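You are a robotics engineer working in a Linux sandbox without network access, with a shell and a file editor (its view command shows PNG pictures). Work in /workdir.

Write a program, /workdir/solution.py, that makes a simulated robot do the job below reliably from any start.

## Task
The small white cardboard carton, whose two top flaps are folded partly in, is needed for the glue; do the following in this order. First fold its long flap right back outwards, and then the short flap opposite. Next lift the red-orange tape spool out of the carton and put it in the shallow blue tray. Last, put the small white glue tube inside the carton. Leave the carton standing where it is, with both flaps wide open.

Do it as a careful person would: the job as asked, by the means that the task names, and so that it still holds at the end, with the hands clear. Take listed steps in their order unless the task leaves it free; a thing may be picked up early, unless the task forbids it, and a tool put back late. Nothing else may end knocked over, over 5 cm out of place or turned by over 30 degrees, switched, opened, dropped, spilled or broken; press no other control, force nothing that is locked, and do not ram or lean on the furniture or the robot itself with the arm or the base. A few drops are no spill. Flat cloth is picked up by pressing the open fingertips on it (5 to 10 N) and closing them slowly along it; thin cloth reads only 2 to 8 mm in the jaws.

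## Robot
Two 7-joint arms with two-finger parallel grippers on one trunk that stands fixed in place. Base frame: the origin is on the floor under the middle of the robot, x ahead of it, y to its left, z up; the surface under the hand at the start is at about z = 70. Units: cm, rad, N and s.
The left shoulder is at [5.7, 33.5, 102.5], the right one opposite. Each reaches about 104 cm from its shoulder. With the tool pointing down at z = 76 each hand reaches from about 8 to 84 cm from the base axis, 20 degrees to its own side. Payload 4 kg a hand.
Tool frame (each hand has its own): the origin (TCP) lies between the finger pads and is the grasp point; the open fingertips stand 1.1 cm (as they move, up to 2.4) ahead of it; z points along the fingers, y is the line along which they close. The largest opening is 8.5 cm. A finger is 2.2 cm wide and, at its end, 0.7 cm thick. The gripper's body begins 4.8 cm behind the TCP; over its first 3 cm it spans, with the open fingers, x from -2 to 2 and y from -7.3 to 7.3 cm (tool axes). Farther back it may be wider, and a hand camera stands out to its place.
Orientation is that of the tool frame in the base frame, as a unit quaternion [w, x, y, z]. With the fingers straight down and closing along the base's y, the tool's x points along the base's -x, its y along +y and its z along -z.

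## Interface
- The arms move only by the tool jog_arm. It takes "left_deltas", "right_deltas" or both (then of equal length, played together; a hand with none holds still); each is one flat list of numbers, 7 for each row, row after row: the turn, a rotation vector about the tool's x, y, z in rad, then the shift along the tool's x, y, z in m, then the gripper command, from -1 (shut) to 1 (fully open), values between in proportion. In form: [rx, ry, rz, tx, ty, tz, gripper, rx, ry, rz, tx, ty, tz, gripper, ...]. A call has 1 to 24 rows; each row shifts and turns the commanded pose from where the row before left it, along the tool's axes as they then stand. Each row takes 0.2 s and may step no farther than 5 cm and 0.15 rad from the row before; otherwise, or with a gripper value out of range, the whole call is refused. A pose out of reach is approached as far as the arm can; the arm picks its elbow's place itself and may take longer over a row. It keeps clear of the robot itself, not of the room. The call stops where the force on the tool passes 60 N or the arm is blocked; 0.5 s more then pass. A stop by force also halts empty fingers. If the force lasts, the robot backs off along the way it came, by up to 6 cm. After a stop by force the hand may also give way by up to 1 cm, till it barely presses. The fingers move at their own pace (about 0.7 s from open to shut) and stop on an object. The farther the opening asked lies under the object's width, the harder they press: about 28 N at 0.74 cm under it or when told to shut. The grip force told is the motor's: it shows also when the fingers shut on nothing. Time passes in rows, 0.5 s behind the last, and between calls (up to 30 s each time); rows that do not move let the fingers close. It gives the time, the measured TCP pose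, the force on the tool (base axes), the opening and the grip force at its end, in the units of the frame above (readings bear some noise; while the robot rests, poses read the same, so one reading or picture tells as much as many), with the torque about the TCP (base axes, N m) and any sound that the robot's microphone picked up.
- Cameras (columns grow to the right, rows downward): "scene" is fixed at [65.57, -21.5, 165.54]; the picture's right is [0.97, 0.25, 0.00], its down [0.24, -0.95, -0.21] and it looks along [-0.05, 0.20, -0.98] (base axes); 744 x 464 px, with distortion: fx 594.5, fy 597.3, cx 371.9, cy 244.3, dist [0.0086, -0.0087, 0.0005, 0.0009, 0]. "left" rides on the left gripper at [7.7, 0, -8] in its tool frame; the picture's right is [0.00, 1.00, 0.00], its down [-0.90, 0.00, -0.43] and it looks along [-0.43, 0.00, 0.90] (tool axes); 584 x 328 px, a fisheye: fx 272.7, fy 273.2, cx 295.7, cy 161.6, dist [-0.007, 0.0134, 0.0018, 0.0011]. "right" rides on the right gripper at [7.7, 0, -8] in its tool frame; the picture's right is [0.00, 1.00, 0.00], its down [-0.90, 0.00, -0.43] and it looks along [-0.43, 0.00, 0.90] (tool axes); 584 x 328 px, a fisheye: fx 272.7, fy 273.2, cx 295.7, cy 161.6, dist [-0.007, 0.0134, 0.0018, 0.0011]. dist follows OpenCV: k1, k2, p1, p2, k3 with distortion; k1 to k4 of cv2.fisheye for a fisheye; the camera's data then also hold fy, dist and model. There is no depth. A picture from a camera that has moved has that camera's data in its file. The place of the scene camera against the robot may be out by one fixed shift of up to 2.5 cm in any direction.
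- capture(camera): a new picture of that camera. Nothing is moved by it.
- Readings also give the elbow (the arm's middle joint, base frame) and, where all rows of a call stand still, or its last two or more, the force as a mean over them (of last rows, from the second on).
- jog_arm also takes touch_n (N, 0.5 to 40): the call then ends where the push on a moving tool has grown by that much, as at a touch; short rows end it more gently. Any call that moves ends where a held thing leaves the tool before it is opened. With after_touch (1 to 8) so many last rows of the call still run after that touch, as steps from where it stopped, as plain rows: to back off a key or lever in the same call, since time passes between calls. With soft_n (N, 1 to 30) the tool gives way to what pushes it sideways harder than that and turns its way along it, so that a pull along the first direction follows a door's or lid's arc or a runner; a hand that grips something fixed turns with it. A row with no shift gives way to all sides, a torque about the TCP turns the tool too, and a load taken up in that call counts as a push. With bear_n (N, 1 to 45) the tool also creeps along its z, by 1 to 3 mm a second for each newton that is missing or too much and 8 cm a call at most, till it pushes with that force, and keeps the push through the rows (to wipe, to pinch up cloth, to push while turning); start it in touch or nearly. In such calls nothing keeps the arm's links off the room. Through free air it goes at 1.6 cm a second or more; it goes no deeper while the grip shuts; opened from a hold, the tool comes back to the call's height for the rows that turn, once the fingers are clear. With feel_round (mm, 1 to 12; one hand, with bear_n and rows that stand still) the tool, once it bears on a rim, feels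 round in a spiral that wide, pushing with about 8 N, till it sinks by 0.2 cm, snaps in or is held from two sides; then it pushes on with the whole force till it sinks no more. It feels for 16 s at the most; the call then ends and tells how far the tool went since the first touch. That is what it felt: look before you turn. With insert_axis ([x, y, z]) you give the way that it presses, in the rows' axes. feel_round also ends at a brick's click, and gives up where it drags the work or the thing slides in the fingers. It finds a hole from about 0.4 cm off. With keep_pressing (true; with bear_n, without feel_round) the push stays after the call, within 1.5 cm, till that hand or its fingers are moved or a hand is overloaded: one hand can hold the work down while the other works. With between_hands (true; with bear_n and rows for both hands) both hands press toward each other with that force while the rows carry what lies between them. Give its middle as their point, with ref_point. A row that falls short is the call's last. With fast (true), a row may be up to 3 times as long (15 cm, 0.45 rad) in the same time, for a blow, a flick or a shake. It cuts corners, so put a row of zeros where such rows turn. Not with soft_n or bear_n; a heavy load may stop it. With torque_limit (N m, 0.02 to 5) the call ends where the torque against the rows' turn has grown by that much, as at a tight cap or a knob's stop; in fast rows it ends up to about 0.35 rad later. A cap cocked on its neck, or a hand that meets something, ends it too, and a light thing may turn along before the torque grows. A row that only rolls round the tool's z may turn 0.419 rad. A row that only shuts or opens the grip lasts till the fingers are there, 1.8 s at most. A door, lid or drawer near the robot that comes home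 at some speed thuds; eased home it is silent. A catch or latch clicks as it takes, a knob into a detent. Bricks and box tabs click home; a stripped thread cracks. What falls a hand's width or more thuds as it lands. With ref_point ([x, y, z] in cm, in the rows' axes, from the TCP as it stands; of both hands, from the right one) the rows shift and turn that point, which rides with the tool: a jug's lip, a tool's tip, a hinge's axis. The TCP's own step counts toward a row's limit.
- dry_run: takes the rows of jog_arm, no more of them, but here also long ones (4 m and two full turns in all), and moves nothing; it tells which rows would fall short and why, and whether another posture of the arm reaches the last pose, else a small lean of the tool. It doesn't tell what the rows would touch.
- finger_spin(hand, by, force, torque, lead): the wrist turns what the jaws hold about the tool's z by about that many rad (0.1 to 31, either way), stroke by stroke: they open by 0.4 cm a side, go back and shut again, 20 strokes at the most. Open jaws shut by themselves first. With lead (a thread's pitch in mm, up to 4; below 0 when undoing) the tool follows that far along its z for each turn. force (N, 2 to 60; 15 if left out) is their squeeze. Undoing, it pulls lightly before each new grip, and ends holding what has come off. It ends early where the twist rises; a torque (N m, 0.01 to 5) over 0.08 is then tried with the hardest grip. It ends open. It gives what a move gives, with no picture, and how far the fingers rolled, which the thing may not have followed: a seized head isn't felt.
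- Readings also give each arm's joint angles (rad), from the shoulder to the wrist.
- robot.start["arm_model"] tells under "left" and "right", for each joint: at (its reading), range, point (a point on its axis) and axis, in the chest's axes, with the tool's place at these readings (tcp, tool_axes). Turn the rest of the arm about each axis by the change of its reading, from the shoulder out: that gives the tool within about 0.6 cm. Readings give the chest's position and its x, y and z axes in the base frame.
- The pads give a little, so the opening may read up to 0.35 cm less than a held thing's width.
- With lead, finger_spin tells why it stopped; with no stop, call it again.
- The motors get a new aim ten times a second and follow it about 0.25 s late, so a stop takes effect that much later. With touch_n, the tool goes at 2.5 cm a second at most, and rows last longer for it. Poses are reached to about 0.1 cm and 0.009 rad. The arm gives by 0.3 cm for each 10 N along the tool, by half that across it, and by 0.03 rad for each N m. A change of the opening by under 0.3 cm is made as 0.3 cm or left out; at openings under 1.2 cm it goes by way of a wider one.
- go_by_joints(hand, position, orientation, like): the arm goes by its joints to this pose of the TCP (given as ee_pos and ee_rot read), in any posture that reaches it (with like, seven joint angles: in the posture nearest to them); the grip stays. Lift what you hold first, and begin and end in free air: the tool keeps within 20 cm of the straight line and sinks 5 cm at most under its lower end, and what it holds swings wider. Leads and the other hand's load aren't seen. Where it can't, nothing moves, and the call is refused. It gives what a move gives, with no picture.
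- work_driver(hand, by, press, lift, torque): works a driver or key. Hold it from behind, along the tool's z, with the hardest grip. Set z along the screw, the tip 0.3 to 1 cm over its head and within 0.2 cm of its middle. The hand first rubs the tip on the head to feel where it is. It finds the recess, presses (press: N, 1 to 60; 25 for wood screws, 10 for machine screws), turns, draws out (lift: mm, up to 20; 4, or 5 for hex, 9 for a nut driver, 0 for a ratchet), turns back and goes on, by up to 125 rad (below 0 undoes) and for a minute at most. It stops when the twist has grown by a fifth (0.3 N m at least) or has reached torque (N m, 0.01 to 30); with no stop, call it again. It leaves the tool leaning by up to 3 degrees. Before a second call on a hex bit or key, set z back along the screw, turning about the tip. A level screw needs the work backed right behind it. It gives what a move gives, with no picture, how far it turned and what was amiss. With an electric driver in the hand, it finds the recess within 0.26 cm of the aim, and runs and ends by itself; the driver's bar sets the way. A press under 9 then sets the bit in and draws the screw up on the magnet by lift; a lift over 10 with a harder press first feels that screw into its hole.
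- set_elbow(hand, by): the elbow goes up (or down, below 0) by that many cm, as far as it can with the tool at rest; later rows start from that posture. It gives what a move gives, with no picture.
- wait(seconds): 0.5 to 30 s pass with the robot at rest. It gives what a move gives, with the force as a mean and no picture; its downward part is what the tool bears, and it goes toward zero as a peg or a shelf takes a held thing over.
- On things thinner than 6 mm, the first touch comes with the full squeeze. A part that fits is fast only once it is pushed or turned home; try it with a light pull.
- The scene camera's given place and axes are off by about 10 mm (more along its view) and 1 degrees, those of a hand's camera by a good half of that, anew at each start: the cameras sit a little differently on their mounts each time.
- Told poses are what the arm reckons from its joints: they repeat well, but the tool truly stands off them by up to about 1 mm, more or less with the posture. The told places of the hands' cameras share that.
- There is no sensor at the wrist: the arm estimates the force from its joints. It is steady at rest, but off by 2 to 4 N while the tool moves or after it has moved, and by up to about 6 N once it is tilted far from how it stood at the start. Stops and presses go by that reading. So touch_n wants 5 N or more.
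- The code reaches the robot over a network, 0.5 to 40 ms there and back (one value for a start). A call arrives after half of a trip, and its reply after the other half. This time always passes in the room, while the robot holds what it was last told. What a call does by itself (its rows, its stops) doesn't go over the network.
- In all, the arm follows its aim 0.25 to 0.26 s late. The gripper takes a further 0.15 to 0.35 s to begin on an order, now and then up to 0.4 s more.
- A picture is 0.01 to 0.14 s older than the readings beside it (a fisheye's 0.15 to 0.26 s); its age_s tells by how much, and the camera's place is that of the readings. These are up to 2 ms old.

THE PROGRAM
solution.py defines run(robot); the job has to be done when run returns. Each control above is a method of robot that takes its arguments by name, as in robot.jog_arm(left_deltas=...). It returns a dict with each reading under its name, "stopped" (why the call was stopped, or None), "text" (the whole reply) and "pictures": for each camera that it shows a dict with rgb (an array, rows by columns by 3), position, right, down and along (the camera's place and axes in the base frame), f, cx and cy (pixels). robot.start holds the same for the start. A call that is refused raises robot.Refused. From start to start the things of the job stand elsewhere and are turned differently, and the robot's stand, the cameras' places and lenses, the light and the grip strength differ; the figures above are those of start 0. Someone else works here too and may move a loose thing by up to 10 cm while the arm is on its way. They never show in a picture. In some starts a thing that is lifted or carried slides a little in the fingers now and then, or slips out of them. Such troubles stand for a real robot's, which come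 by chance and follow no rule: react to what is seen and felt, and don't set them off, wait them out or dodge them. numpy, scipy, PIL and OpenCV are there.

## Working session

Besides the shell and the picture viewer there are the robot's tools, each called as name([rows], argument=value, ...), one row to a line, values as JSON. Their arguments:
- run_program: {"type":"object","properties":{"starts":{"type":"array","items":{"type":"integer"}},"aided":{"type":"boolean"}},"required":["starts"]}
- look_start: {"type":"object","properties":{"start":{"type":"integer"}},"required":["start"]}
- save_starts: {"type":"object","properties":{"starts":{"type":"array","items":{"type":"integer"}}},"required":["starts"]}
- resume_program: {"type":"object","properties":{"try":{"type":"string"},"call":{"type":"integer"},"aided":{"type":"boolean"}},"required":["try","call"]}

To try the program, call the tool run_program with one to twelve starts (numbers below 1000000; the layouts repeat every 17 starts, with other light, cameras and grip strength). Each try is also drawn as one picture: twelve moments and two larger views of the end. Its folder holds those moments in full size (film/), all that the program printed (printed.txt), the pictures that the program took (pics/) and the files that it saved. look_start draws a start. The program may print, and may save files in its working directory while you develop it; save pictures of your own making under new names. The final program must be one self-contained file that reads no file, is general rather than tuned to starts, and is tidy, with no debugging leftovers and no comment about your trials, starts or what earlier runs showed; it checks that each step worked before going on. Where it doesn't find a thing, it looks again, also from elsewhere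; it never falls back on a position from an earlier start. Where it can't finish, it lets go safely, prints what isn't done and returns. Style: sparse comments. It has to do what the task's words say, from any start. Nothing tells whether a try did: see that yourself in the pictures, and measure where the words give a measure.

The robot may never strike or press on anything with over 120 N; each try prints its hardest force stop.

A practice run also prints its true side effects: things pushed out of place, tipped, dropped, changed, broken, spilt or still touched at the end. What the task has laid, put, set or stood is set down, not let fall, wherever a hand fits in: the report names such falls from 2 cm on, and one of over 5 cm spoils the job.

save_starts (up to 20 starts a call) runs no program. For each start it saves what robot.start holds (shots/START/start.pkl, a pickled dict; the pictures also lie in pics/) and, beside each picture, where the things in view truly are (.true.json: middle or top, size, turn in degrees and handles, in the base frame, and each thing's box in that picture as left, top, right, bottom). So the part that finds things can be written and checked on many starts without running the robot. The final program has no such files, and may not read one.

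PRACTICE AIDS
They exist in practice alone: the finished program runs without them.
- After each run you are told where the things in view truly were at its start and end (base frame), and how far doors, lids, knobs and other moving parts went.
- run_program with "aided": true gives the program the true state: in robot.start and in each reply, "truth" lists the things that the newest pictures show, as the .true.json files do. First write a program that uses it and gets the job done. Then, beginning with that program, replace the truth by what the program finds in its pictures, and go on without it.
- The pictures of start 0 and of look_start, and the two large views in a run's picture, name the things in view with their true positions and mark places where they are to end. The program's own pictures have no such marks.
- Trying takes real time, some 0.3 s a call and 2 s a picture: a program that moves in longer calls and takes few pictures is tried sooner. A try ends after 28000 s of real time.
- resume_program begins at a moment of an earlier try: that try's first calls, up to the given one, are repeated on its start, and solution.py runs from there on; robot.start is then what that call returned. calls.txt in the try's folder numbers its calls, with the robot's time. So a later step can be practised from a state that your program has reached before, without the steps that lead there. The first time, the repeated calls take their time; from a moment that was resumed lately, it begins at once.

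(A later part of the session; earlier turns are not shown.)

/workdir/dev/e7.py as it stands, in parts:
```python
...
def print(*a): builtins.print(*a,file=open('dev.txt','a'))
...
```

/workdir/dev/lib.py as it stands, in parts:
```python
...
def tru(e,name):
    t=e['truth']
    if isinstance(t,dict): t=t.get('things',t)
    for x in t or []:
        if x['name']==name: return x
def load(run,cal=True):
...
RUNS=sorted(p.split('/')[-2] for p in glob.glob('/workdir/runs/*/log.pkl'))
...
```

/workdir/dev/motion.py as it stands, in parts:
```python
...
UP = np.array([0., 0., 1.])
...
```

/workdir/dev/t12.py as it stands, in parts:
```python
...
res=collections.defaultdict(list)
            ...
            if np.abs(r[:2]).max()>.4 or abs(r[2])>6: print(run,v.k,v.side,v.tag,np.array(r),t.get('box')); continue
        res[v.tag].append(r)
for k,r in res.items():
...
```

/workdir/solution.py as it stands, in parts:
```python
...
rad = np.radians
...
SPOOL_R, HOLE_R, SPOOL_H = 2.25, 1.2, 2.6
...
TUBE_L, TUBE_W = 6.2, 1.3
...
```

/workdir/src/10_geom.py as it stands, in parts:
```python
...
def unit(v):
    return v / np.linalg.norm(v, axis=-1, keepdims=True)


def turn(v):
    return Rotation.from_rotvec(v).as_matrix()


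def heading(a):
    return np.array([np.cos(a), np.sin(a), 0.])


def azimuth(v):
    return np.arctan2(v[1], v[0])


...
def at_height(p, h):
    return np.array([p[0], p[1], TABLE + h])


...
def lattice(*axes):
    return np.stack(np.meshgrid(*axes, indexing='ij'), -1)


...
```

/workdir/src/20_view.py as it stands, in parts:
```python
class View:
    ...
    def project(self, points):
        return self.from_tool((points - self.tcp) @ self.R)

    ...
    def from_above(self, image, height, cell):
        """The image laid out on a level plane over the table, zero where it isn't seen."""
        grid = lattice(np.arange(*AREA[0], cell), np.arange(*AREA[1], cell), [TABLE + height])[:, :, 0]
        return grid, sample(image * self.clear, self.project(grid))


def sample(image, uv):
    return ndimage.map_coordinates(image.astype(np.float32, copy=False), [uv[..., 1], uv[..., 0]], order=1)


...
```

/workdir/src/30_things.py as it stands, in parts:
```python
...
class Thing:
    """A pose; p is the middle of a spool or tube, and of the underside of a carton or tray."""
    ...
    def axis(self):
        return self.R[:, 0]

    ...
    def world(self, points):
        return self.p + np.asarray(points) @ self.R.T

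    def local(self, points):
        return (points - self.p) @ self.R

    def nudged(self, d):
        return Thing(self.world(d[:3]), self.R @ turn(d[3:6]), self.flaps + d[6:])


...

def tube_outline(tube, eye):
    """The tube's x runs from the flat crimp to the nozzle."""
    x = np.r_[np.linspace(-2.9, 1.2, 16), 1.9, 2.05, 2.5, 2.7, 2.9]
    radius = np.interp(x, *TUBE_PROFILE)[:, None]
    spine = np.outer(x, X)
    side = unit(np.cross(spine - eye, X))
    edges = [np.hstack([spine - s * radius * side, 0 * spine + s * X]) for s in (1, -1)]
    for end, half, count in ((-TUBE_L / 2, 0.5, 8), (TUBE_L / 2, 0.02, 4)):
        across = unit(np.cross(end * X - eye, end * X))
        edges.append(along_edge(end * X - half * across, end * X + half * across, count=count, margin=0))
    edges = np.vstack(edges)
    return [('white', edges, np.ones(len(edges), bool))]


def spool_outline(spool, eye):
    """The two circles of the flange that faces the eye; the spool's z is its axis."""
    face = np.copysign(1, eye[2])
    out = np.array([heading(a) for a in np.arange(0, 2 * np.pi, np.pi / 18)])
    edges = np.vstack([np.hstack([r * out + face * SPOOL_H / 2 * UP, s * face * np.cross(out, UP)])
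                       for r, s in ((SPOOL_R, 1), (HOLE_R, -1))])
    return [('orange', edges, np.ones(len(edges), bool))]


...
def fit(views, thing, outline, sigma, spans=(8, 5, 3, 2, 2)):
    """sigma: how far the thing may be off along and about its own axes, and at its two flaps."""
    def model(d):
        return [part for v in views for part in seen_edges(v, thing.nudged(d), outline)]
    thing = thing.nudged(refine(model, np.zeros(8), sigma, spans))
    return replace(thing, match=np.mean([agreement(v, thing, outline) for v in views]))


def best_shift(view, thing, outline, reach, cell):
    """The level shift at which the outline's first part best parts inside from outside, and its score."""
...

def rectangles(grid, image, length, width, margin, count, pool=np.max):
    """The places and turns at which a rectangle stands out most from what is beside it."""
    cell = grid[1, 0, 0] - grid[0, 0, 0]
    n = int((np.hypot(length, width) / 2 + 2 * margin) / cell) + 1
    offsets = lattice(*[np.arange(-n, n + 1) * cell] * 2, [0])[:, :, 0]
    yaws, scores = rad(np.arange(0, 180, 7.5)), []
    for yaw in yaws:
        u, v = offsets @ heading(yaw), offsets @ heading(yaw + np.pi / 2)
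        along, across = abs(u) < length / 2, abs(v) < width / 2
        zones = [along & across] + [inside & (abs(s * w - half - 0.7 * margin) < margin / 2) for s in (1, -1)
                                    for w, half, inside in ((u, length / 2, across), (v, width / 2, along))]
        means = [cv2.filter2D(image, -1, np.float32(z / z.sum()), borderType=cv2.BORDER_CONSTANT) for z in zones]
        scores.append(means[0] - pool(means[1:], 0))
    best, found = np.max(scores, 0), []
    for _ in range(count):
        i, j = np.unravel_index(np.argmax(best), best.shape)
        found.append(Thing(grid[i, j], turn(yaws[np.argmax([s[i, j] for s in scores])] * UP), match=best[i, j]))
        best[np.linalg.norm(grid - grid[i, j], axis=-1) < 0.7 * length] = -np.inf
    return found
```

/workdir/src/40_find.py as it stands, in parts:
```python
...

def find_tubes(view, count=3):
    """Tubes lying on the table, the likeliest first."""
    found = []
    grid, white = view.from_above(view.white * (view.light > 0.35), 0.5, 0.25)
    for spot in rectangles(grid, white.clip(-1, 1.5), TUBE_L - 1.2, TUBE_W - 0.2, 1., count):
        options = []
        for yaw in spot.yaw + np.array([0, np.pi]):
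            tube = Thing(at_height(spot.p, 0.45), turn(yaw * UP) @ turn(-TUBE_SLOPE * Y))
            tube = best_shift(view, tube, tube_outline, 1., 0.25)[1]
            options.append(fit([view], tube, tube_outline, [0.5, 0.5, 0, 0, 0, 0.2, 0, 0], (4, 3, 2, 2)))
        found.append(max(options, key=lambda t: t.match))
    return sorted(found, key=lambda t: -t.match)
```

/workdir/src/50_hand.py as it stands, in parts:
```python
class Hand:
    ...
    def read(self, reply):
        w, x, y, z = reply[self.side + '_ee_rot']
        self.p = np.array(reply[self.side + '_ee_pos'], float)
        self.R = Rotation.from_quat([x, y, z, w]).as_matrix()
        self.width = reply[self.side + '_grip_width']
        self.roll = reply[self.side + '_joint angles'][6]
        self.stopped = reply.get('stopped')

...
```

```bash
cd /workdir; python3 - <<'E'
s=open('src/30_things.py').read()
a=s.index('def tube_outline'); b=s.index('def spool_outline')
s=s[:a]+s[b:]
a=s.index('def rectangles')
s=s[:a]+'''def tube_pattern(tube, eye):
    """Points on and round the tube, whose x runs from the crimp to the nozzle, and each one's zone.

    Zones 0 to 2 are the tube's thirds, 3 and 4 lie beside it, 5 and 6 beyond its ends.
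    """
    x, y = lattice(np.arange(-3.9, 3.91, 0.2) - 0.0, np.arange(-1.125, 1.13, 0.15)).reshape(-1, 2).T
    x = x + 0.3 * (y % 0.3) - 0.045
    radius = np.interp(x, *TUBE_PROFILE)
    zone = np.where(abs(y) < radius, np.digitize(x, (-1.5, 0.8)), 3 + (y > 0))
    zone = np.where(abs(x) > TUBE_L / 2, 5 + (x > 0), zone)
    spine = np.outer(x, X)
    near = abs(y) < radius + np.where(zone > 4, 0.2, 0.5)
    return (spine + y[:, None] * unit(np.cross(spine - eye, X)))[near], zone[near]


def fit_tube(view, tube, reach, image=None, sigma=np.inf):
    """Search up to reach along and about the tube's own axes for where it stands out best."""
    image = view.white + 2 * view.light if image is None else image
    points, zone = tube_pattern(tube, tube.local(view.eye))
    weight = np.where(zone < 3, 1., -1.) * np.where(abs(points[:, 0]) > 2.3, 2, 1)
    best, reach = np.zeros(6), np.array(reach, float)
    for scale, count in ((1, 9), (0.2, 5), (0.07, 3)):
        nudges = best + scale * lattice(*[np.linspace(-r, r, count if r else 1) for r in reach]).reshape(-1, 6)
        uv = view.project(tube.world(points @ turn(nudges[:, 3:]).transpose(0, 2, 1) + nudges[:, None, :3]))
        value, clear = sample(image, uv), sample(view.clear, uv) > 0.9
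        level = np.ma.median(np.ma.array(value, mask=~clear | (zone < 3)), 1).filled(0)
        value = np.tanh(2 * (value - level[:, None]) - 1) * clear
        score = value @ weight / abs(weight).sum() - 0.01 * np.sum((nudges / sigma) ** 2, 1)
        k = np.argmax(score)
        best = nudges[k]
    by_zone = np.array([np.mean(value[k, zone == z]) for z in range(7)]) * np.where(np.arange(7) < 3, 1, -1)
    return replace(tube.nudged(np.r_[best, 0, 0]), match=(score[k] + by_zone.min()) / 2)


'''+s[a:]
open('src/30_things.py','w').write(s)
s=open('src/40_find.py').read()
a=s.index('def find_tubes')
s=s[:a]+'''def lying_tube(p, yaw):
    return Thing(p, turn(yaw * UP) @ turn(-TUBE_SLOPE * Y))


def find_tubes(view, count=3):
    """Tubes lying on the table, the likeliest first."""
    grid, white = view.from_above(view.white + view.light - 1, 0.45, 0.25)
    found = []
    for spot in rectangles(grid, white.clip(-1.5, 2.5), TUBE_L - 1.2, TUBE_W - 0.2, 1., count):
        both_ways = [lying_tube(spot.p, spot.yaw + a) for a in (0, np.pi)]
        found.append(max((fit_tube(view, t, (1.2, 0.5, 0, 0, 0, 0.2)) for t in both_ways), key=lambda t: t.match))
    return sorted(found, key=lambda t: -t.match)


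def resting_spool(p, axis):
    height = SPOOL_R * np.hypot(*axis[:2]) + SPOOL_H / 2 * abs(axis[2])
    level = heading(azimuth(axis) + np.pi / 2)
    return Thing(at_height(p, height + 0.1), np.array([level, np.cross(axis, level), axis]).T)


def find_spool(view, near, within):
    """The spool, flat or else at any tilt, no farther than `within` from a place."""
    grid, orange = view.from_above(view.orange.clip(0, 0.5), SPOOL_H, 0.25)
    orange = cv2.GaussianBlur(orange, (0, 0), 6) * (np.linalg.norm((grid - near)[..., :2], axis=-1) < within)
    tilts = [UP * np.cos(t) + heading(a) * np.sin(t) for t in rad([25, 50, 70, 90]) for a in rad(np.arange(0, 360, 20))]
    for _ in range(2):
        spot = grid[np.unravel_index(np.argmax(orange), orange.shape)]
        if orange.max() < 0.01:
            return None
        for axes, sigma in (([UP], [1, 1, 0.05, 0, 0, 0, 0, 0]), (tilts, [1, 1, 0.5, 0.3, 0.3, 0, 0, 0])):
            ranked = sorted((best_shift(view, resting_spool(spot, a), spool_outline, 2.4, 0.3) for a in axes),
                            key=lambda e: -e[0])
            spool = max((fit([view], s, spool_outline, sigma, (5, 3, 2, 2)) for _, s in ranked[:5]),
                        key=lambda s: s.match)
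            if spool.match > 0.65:
                return spool
        orange[np.linalg.norm(grid - spot, axis=-1) < 5] = 0
'''
open('src/40_find.py','w').write(s)
s=open('dev/t12.py').read()
s=s.replace("        res[v.tag].append(r)","""        if what=='spool':
            if v.tag not in('open','spool','tray','end'): continue
            t=tru(v.e,'orange tape spool')
            if t is None: continue
            c=find_spool(v,np.array(t['centre']),20)
            if c is None: print(run,v.k,v.tag,None,v.project(np.array(t['centre']))); continue
            r=[*(c.p-t['centre']),np.degrees(np.arccos(min(1,abs(c.R[2,2])))),c.match,time.time()-t0]
        res[v.tag].append(r)""")
open('dev/t12.py','w').write(s)
E
(python3 dev/t12.py spool > v/c.txt 2>&1 &  python3 dev/t12.py tube >v/u.txt 2>&1; wait); cat v/c.txt v/u.txt
```

```text
010_start7 20 end None [406.681 273.644]
011_start0 21 end None [318.944 -36.337]
011_start10 21 end None [ 386.85  -187.927]
011_start12 20 end None [571.059 216.592]
011_start12 21 end None [ 409.969 -244.075]
011_start15 21 end None [ 443.82  -102.102]
011_start3 21 end None [330.968 -92.433]
011_start30 21 end None [305.141 -73.411]
011_start5 21 end None [ 289.017 -125.509]
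open 10 mean [ 0.023  0.019 -0.003  0.     0.939  0.034] std [0.058 0.093 0.007 0.    0.011 0.006] 
      max [0.136 0.17  0.009 0.    0.958 0.05 ] min [-0.068 -0.129 -0.014  0.     0.93   0.027]
spool 10 mean [ 0.028  0.001 -0.001  0.     0.935  0.032] std [0.039 0.062 0.015 0.    0.039 0.002] 
      max [0.092 0.099 0.027 0.    1.    0.033] min [-0.03  -0.105 -0.023  0.     0.888  0.026]
tray 10 mean [ 0.04   0.01  -0.082  0.     0.963  0.034] std [0.068 0.084 0.059 0.    0.036 0.002] 
      max [0.119 0.182 0.091 0.    1.    0.036] min [-0.078 -0.118 -0.12   0.     0.881  0.029]
end 8 mean [ 0.072 -0.018 -0.076  0.     0.838  0.035] std [0.117 0.256 0.069 0.    0.129 0.001] 
      max [0.267 0.348 0.106 0.    1.    0.037] min [-0.153 -0.422 -0.11   0.     0.653  0.033]
010_start7 0 left survey [52.304 -4.092  5.648  0.198  0.198  1.139] None
010_start7 1 right survey [-64.325 -40.062 153.071   0.17    0.17    1.123] None
010_start7 12 left tube_far [-0.991  0.09  -0.472  0.358  0.115  1.132] None
010_start7 15 left tube_at [  7.208  -7.433 107.127   0.26    0.26    1.169] None
011_start0 15 left tube_at [ -4.718   7.904 109.12    0.202   0.202   1.236] None
011_start10 15 left tube_at [  -2.755    0.033 -179.85     0.104    0.101    1.236] None
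011_start12 15 left tube_at [  1.369  -0.183 167.348   0.127   0.062   1.226] None
011_start15 0 left survey [-0.541  0.032  1.148  0.646  0.272  1.356] None
011_start15 1 right survey [-0.533 -0.286 -5.848  0.618  0.309  1.338] None
011_start15 15 left tube_at [ -1.889   0.033 179.629   0.41    0.118   1.273] None
011_start2 1 right survey [0.191 0.533 0.204 0.374 0.219 1.256] None
011_start3 1 right survey [-0.676 -0.195  8.894  0.444  0.135  1.295] None
011_start3 15 left tube_at [  -4.295   -0.208 -178.103    0.158    0.158    1.256] None
011_start30 1 right survey [ 0.039  0.596 -0.899  0.524  0.147  1.217] None
011_start30 15 left tube_at [-14.683  33.358 160.674   0.052   0.052   1.223] None
011_start5 1 right survey [ 0.966  0.534 -3.974  0.302  0.222  1.25 ] None
survey 12 mean [-0.024  0.038 -0.311  0.589  0.224  1.202] std [0.202 0.186 1.826 0.037 0.038 0.035] 
      max [0.312 0.311 2.277 0.641 0.308 1.274] min [-0.338 -0.3   -3.348  0.525  0.168  1.144]
tube_far 9 mean [-0.044  0.057 -0.257  0.575  0.047  1.216] std [0.125 0.093 0.974 0.08  0.106 0.052] 
      max [0.152 0.186 1.023 0.662 0.34  1.302] min [-0.245 -0.125 -1.627  0.441  0.     1.14 ]
tube10 10 mean [-0.054  0.037 -0.154  0.612  0.061  1.224] std [0.139 0.064 0.704 0.054 0.057 0.047] 
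      max [0.127 0.154 1.345 0.671 0.164 1.283] min [-0.281 -0.064 -1.174  0.475  0.     1.122]
tube6 10 mean [-0.005  0.006 -0.047  0.552  0.088  1.218] std [0.169 0.074 0.565 0.096 0.093 0.036] 
      max [0.215 0.12  1.127 0.651 0.273 1.246] min [-0.395 -0.113 -1.152  0.349  0.     1.142]
tube_at 2 mean [-0.084  0.024 -0.666  0.535  0.016  1.191] std [0.21  0.047 0.166 0.014 0.016 0.043] 
      max [ 0.126  0.072 -0.5    0.549  0.031  1.234] min [-0.294 -0.023 -0.831  0.52   0.     1.148]
```

```bash
cd /workdir; cat > dev/t16.py <<'E'
exec(open('/workdir/dev/lib.py').read())
V=[]
for run in RUNS:
    for v in load(run):
        t=tru(v.e,'white glue tube')
        if t is None or t['tilt']>30 or not(v.tag in('tube_far','tube10','tube6','tube_held') or v.tag=='survey' and v.side=='left'): continue
        v.clear; v.rgb=v.e=v.orange=None; V.append((v,lying_tube(np.array(t['centre'])-.05*UP,rad(t['yaw']))))
ims={'w':lambda v:v.white*1.5,'w+l':lambda v:v.white+v.light,'w+2l':lambda v:v.white+2*v.light,'w/l':lambda v:1.3*v.white/np.maximum(v.light,.4),'2w/l':lambda v:2*v.white/np.maximum(v.light,.4),'2w':lambda v:2.5*v.white}
for name,f in ims.items():
    out={}
    for v,T in V:
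        if v.tag=='tube_held': c=fit_tube(v,T,(1,0,.6,0,0,0),f(v),np.array([.5,1,.7,1,1,1]))
        else: c=fit_tube(v,T.nudged(np.r_[.4,.1,0,0,0,.05,0,0]),(1.2,.5,0,0,0,.2),f(v))
        out.setdefault(v.tag if v.tag in('survey','tube_held') else 'near',[]).append([*T.local(c.p)[[0,2 if v.tag=='tube_held' else 1]],c.match])
    print(name)
    for k,r in out.items():
        r=np.array(r); print('   ',k,'mean',r.mean(0),'std',r.std(0),'max',abs(r).max(0)[:2],'minq %.2f'%r[:,2].min())
E
python3 dev/t16.py
```

```text
w
    survey mean [-0.107  0.032  0.499] std [0.427 0.154 0.236] max [1.117 0.25 ] minq -0.20
    near mean [-0.021  0.028  0.565] std [0.175 0.094 0.068] max [0.383 0.204] minq 0.42
    tube_held mean [ 0.054 -0.272  0.107] std [0.239 0.37  0.149] max [0.65  0.762] minq -0.13
w+l
    survey mean [-0.114  0.064  0.488] std [0.414 0.158 0.272] max [1.13 0.25] minq -0.30
    near mean [-0.03   0.034  0.61 ] std [0.189 0.08  0.062] max [0.717 0.201] minq 0.44
    tube_held mean [ 0.07  -0.223 -0.07 ] std [0.231 0.367 0.073] max [0.55 0.72] minq -0.20
w+2l
    survey mean [-0.175  0.07   0.502] std [0.398 0.177 0.284] max [1.136 0.308] minq -0.34
    near mean [-0.079  0.037  0.576] std [0.215 0.078 0.086] max [1.042 0.201] minq 0.34
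    tube_held mean [ 0.119 -0.169 -0.12 ] std [0.254 0.405 0.042] max [0.6  0.72] minq -0.18
w/l
    survey mean [-0.074  0.033  0.501] std [0.44  0.152 0.249] max [1.122 0.266] minq -0.24
    near mean [-0.006  0.026  0.569] std [0.198 0.092 0.077] max [0.383 0.204] minq 0.32
    tube_held mean [ 0.052 -0.286  0.13 ] std [0.231 0.296 0.164] max [0.65  0.762] minq -0.10
2w/l
    survey mean [-0.099  0.045  0.452] std [0.425 0.151 0.241] max [1.126 0.25 ] minq -0.26
    near mean [-0.066  0.029  0.494] std [0.257 0.097 0.102] max [0.763 0.201] minq 0.27
    tube_held mean [ 0.004 -0.246  0.147] std [0.247 0.299 0.143] max [0.65  0.762] minq -0.08
2w
    survey mean [-0.164  0.032  0.39 ] std [0.412 0.161 0.218] max [1.124 0.345] minq -0.25
    near mean [-0.071  0.031  0.455] std [0.239 0.1   0.116] max [0.732 0.197] minq 0.21
    tube_held mean [ 0.022 -0.223  0.125] std [0.254 0.344 0.151] max [0.65  0.762] minq -0.13
```

```bash
cd /workdir && ls -la . src dev && cat src/10_geom.py src/20_view.py
```

```text
.:
total 64
drwxr-xr-x  9 agent agent  4096 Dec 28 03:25 .
drwxr-xr-x 22 root  root   4096 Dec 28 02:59 ..
drwxr-xr-x  2 agent agent  4096 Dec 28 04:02 dev
drwxr-xr-x  2 agent agent  4096 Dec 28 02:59 pics
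drwxr-xr-x 18 agent agent  4096 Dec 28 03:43 runs
drwxr-xr-x 59 agent agent  4096 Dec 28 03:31 shots
-rw-r--r--  1 agent agent 23075 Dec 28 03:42 solution.py
drwxr-xr-x  2 agent agent  4096 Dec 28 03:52 src
drwxr-xr-x  3 agent agent  4096 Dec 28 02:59 start0
-rw-r--r--  1 agent agent   505 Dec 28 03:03 summ.py
drwxr-xr-x  2 agent agent  4096 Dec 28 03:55 v

dev:
total 128
drwxr-xr-x 2 agent agent 4096 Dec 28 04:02 .
drwxr-xr-x 9 agent agent 4096 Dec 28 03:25 ..
-rw-r--r-- 1 agent agent 3950 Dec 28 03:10 base.py
-rw-r--r-- 1 agent agent  772 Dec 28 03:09 cam.py
-rw-r--r-- 1 agent agent 1578 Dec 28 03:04 e1.py
-rw-r--r-- 1 agent agent 1092 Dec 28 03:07 e2.py
-rw-r--r-- 1 agent agent  841 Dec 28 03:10 e3.py
-rw-r--r-- 1 agent agent  923 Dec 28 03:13 e4.py
-rw-r--r-- 1 agent agent  995 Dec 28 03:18 e5.py
-rw-r--r-- 1 agent agent 1223 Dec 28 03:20 e6.py
-rw-r--r-- 1 agent agent 7697 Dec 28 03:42 e7.py
-rw-r--r-- 1 agent agent  234 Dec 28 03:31 fe.py
-rw-r--r-- 1 agent agent 2588 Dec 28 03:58 lib.py
-rw-r--r-- 1 agent agent  523 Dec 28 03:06 mont.py
-rw-r--r-- 1 agent agent 3816 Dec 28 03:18 motion.py
-rw-r--r-- 1 agent agent  865 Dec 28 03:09 t1.py
-rw-r--r-- 1 agent agent 1722 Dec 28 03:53 t10.py
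-rw-r--r-- 1 agent agent  989 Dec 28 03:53 t11.py
-rw-r--r-- 1 agent agent 2838 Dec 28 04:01 t12.py
-rw-r--r-- 1 agent agent  616 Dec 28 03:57 t13.py
-rw-r--r-- 1 agent agent  652 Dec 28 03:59 t14.py
-rw-r--r-- 1 agent agent  428 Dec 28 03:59 t15.py
-rw-r--r-- 1 agent agent 1146 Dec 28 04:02 t16.py
-rw-r--r-- 1 agent agent 2024 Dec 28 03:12 t2.py
-rw-r--r-- 1 agent agent  753 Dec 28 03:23 t3.py
-rw-r--r-- 1 agent agent  554 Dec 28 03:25 t4.py
-rw-r--r-- 1 agent agent 1995 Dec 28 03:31 t5.py
-rw-r--r-- 1 agent agent  463 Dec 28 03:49 t6.py
-rw-r--r-- 1 agent agent  855 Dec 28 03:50 t7.py
-rw-r--r-- 1 agent agent  597 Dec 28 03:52 t8.py
-rw-r--r-- 1 agent agent  490 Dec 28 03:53 t9.py

src:
total 48
drwxr-xr-x 2 agent agent 4096 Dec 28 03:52 .
drwxr-xr-x 9 agent agent 4096 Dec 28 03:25 ..
-rw-r--r-- 1 agent agent 3477 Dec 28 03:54 10_geom.py
-rw-r--r-- 1 agent agent 6518 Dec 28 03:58 20_view.py
-rw-r--r-- 1 agent agent 8686 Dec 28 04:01 30_things.py
-rw-r--r-- 1 agent agent 4295 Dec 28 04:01 40_find.py
-rw-r--r-- 1 agent agent 6087 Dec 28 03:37 50_hand.py
"""Open the carton's flaps, move the tape spool to the blue tray, lay the glue tube in the carton.

Lengths are in cm and angles in rad. Things are found with the hand cameras, whose
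mounts are first calibrated on the fingers that they see.
"""
from dataclasses import dataclass, field, replace
from functools import cached_property

import cv2
import numpy as np
from scipy import ndimage
from scipy.spatial.transform import Rotation

rad = np.radians
X, Y, UP = np.eye(3)
DOWN = np.diag([-1., 1., -1.])
TABLE = 70.0
AREA = (35, 100), (-70, 70)

SHOULDER = {'left': np.array([6., 33., 102.5]), 'right': np.array([6., -33., 102.5])}
HAND_LENGTH = 30.95
STRETCH = 73.3
WIDE = 8.5
CRUISE = 18.0
FINGER_EDGES = [((-1.1, 0.05, -3.4), (-1.1, 0.05, -0.7), 27), ((-0.6, 0.047, 0), (0.6, 0.047, 0), 15),
                ((1.0, 0.1, -0.185), (1.0, 0.52, -0.18), 14), ((0.7, 1.393, -1.3), (0.7, 1.393, -3.1), 18),
                ((1.3, 2.35, -4.66), (1.3, 2.65, -4.66), 10), ((1.3, 3.084, -5.2), (1.3, 2.962, -6.2), 12)]

BOX_L, BOX_W, BOX_H = 7.64, 5.1, 4.15
FLAP_NAME, FLAP_SIDE, FLAP_LENGTH = ('long flap', 'short flap'), (1, -1), (6.25, 4.02)
FLAP_TAPER = 0.03, 0.43
MOUTH = 3.62, 2.39, 4.12
SPOOL_R, HOLE_R, SPOOL_H = 2.25, 1.2, 2.6
TRAY_L, TRAY_W, TRAY_H = 19.0, 13.0, 2.4
TUBE_L, TUBE_W, TUBE_SLOPE = 6.2, 1.2, rad(5)
TUBE_PROFILE = (-3.1, -2.2, 1.5, 1.7, 2.2, 2.3, 3.1), (0.7, 0.62, 0.6, 0.33, 0.33, 0.19, 0.12)
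GAIN = {'white': 1.3, 'light': 4., 'orange': 3.}


class Failed(Exception):
    pass


def wrap(a):
    return (a + np.pi) % (2 * np.pi) - np.pi


def unit(v):
    return v / np.linalg.norm(v, axis=-1, keepdims=True)


def turn(v):
    return Rotation.from_rotvec(v).as_matrix()


def heading(a):
    return np.array([np.cos(a), np.sin(a), 0.])


def azimuth(v):
    return np.arctan2(v[1], v[0])


def flat(v):
    return np.array([v[0], v[1], 0.])


def at_height(p, h):
    return np.array([p[0], p[1], TABLE + h])


def tool(yaw, lean=(0, 0, 0)):
    return turn(lean) @ turn(yaw * UP) @ DOWN


def yaw_and_lean(R):
    axis = np.cross(-UP, R[:, 2])
    s = np.linalg.norm(axis)
    lean = axis / s * np.arctan2(s, -R[2, 2]) if s > 1e-9 else np.zeros(3)
    return azimuth((turn(-lean) @ R @ DOWN)[:, 0]), lean


def tip_ahead(opening):
    """How far the fingertips stand ahead of the TCP."""
    return np.sqrt(5.75 ** 2 - (opening / 2 - 0.65) ** 2) - 3.37


def lattice(*axes):
    return np.stack(np.meshgrid(*axes, indexing='ij'), -1)


def along_edge(a, b, count, margin=0.3):
    """Rows of (point, direction) on a straight edge."""
    a, b = np.asarray(a, float), np.asarray(b, float)
    length = np.linalg.norm(b - a)
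    s = np.linspace(margin, length - margin, count)[:, None]
    d = (b - a) / length
    return np.hstack([a + s * d, 0 * s + d])


def finger_parts(opening):
    """Corner points of the convex parts of both fingers, in the tool frame."""
    h, t = opening / 2, tip_ahead(opening)
    knee = np.array([6.2, -8.7]) if opening > 7 else np.array([5.6, -7.0])
    outlines = [(1.1, [(h, t), (h + .65, t), (h, t - 3.8), (h + .65, t - 3.8)]),
                (0.7, [(h + .6, t - .6), (h + 1.35, t - .7), (h + 1.35, t - 4), (h + .6, t - 4)]),
                (1.4, [(h, t - 4), (h + 1.3, t - 3.8), (h + 3.0, t - 4.5), knee + (1.2, 0),
                       (0.7, -8), (max(h - 1.8, 0), t - 6)])]
    return [np.array([(x, s * y, z) for y, z in outline for x in (-half, half)])
            for half, outline in outlines for s in (1, -1)]


class View:
    """A hand camera's picture, with the tool pose at which it was taken."""

    def __init__(self, picture, tcp, R, opening, held=None):
        self.tcp, self.R, self.opening, self.held = tcp, R, opening, held
        self.focal = np.array([picture['f'], picture.get('fy', picture['f'])])
        self.centre = np.array([picture['cx'], picture['cy']])
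        self.dist = np.asarray(picture['dist'], float)[:4]
        axes = np.array([picture[k] for k in ('right', 'down', 'along')], float).T
        self.told = np.r_[R.T @ (picture['position'] - tcp), Rotation.from_matrix(R.T @ axes).as_rotvec()]
        self.mount = self.told

        rgb = cv2.GaussianBlur(np.asarray(picture['rgb'], np.float32), (0, 0), 0.7) + 2
        grey, coolness = rgb.mean(2), rgb[..., 2] / rgb[..., 0]
        self.lens = ndimage.binary_erosion(cv2.blur(grey, (5, 5)) > 6, iterations=4)
        bright = grey > np.median(grey[self.lens])
        table = bright & (coolness < 1.13 * np.percentile(coolness[bright], 20))
        r, g, b = np.moveaxis(rgb / np.median(rgb[table], 0), -1, 0)
        self.light = (r + g + b) / 3
        self.blue = (b > 1.65 * r) & (g > 1.15 * r)
        white = np.where(self.blue, 0, cv2.GaussianBlur(b - r, (0, 0), 0.7).clip(-0.2, 0.5) / 0.1)
        fringe = ndimage.binary_dilation(self.blue, iterations=4)
        self.white = np.where(fringe, ndimage.grey_opening(white, size=6), white)
        self.orange = np.maximum(r - 1.25 * g, 0)

    @property
    def eye(self):
        return self.tcp + self.R @ self.mount[:3]

    def from_tool(self, points, mount=None):
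        mount = self.mount if mount is None else mount
        c = (points - mount[:3]) @ turn(mount[3:])
        r = np.hypot(c[..., 0], c[..., 1]) + 1e-12
        t = np.arctan2(r, c[..., 2])
        bent = t * np.polyval([*self.dist[::-1], 1], np.minimum(t, 1.4) ** 2)
        return c[..., :2] * (bent / r)[..., None] * self.focal + self.centre

    def project(self, points):
        return self.from_tool((points - self.tcp) @ self.R)

    def cover(self, tool_points):
        pairs = (tool_points[:, None] + tool_points[None]).reshape(-1, 3) / 2
        hull = cv2.convexHull(np.clip(self.from_tool(pairs), -2000, 2000).astype(np.int32))
        return cv2.fillConvexPoly(np.zeros(self.light.shape, np.uint8), hull, 1) > 0

    def unhidden(self, parts):
        hidden = ndimage.binary_dilation(np.any([self.cover(p) for p in parts], 0), iterations=4)
        return (self.lens & ~hidden).astype(np.float32)

    @cached_property
    def clear(self):
        """Where neither the gripper nor its load hides the room."""
        return self.unhidden(finger_parts(self.opening) + ([] if self.held is None else [self.held]))

    def from_above(self, image, height, cell):
        """The image laid out on a level plane over the table, zero where it isn't seen."""
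        grid = lattice(np.arange(*AREA[0], cell), np.arange(*AREA[1], cell), [TABLE + height])[:, :, 0]
        return grid, sample(image * self.clear, self.project(grid))


def sample(image, uv):
    return ndimage.map_coordinates(image.astype(np.float32, copy=False), [uv[..., 1], uv[..., 0]], order=1)


def pixels_and_normals(project, edges):
    uv = project(edges[..., :3])
    t = unit(project(edges[..., :3] + 0.02 * edges[..., 3:]) - uv + 1e-9)
    return uv, np.stack([-t[..., 1], t[..., 0]], -1)


def nearest_rise(image, uv, normal, span):
    """The strongest rise near each pixel along its normal: how far off, and how high."""
    s = np.arange(-span - 3, span + 3.01, 0.5)
    profile = sample(image, uv[:, None] + s[:, None] * normal[:, None])
    slope = np.maximum(8 * ndimage.gaussian_filter1d(profile, 1.4, axis=1, order=1), 0)
    peak = (slope >= np.roll(slope, 1, 1)) & (slope >= np.roll(slope, -1, 1)) & (abs(s) <= span)
    k = np.argmax(peak * np.sqrt(slope) * np.exp(-0.5 * (s / span) ** 2), 1).clip(1, len(s) - 2)
    a, b, c = (slope[np.arange(len(k)), k + d] for d in (-1, 0, 1))
    return s[k] + 0.25 * np.clip((a - c) / np.minimum(a - 2 * b + c, -1e-9), -1, 1), b * peak.any(1)


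def refine(model, guess, sigma, spans):
    """Fit parameters with a zero-mean prior, so that the model's edges lie on rises in the pictures.

    model(params) lists (image, pixels, normals, weights).
    """
    params, free = np.array(guess, float), np.flatnonzero(sigma)
    stiff = np.asarray(sigma, float)[free] ** -2

    def pixels(p):
        return np.vstack([part[1] for part in model(p)])
    for span in spans:
        parts = model(params)
        uv, normal, seen = (np.concatenate([part[k] for part in parts]) for k in (1, 2, 3))
        miss, height = np.hstack([nearest_rise(*part[:3], span) for part in parts])
        weight = seen * np.minimum(height, 1) ** 2
        J = np.stack([np.sum((pixels(params + 1e-3 * e) - uv) * normal, 1) for e in np.eye(len(params))[free]], 1) * 1e3
        step = np.zeros(len(free))
        for _ in range(8):
            w = weight / (1 + ((miss - J @ step) / (0.25 * span)) ** 2)
            step = np.linalg.solve(J.T * w @ J + np.diag(stiff), J.T * w @ miss - stiff * params[free])
        params[free] += step
    return params


def finger_edges(opening):
    """Outline edges of the open fingers, directed so that their normals point out of them."""
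    h, t = opening / 2, tip_ahead(opening)
    edges = []
    for side in (1, -1):
        for a, b, count in FINGER_EDGES:
            a, b = ([x, side * (h + y), t + z] for x, y, z in ((b, a) if side > 0 else (a, b)))
            edges.append(along_edge(a, b, count, 0))
    return np.vstack(edges)


def calibrate(views):
    """The camera's place on the tool that puts the fingers where the pictures show them."""
    told = views[0].told
    pairs = [(v, finger_edges(v.opening)) for v in views]
    shifts = lattice(*[np.arange(-1.65, 1.66, 0.15)] * 3).reshape(-1, 3)
    score = 0
    for v, edges in pairs[-2:]:
        uv, normal = pixels_and_normals(lambda p: v.from_tool(p - shifts[:, None], told), edges[None, ::3])
        dim = np.log(cv2.GaussianBlur(v.light, (0, 0), 1.5).clip(0.15, 0.8))
        score += (sample(dim, uv + 3 * normal) - sample(dim, uv - 3 * normal)).clip(-0.7, 0.7).mean(1)

    def model(change):
        return [(v.light / 0.25, *pixels_and_normals(lambda p: v.from_tool(p, told + change), e), np.ones(len(e)))
                for v, e in pairs]
    guess = np.r_[shifts[np.argmax(score)], 0, 0, 0]
    return told + refine(model, guess, [0.5] * 3 + [0.008] * 3, (7, 4, 2.5, 2, 2))
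```

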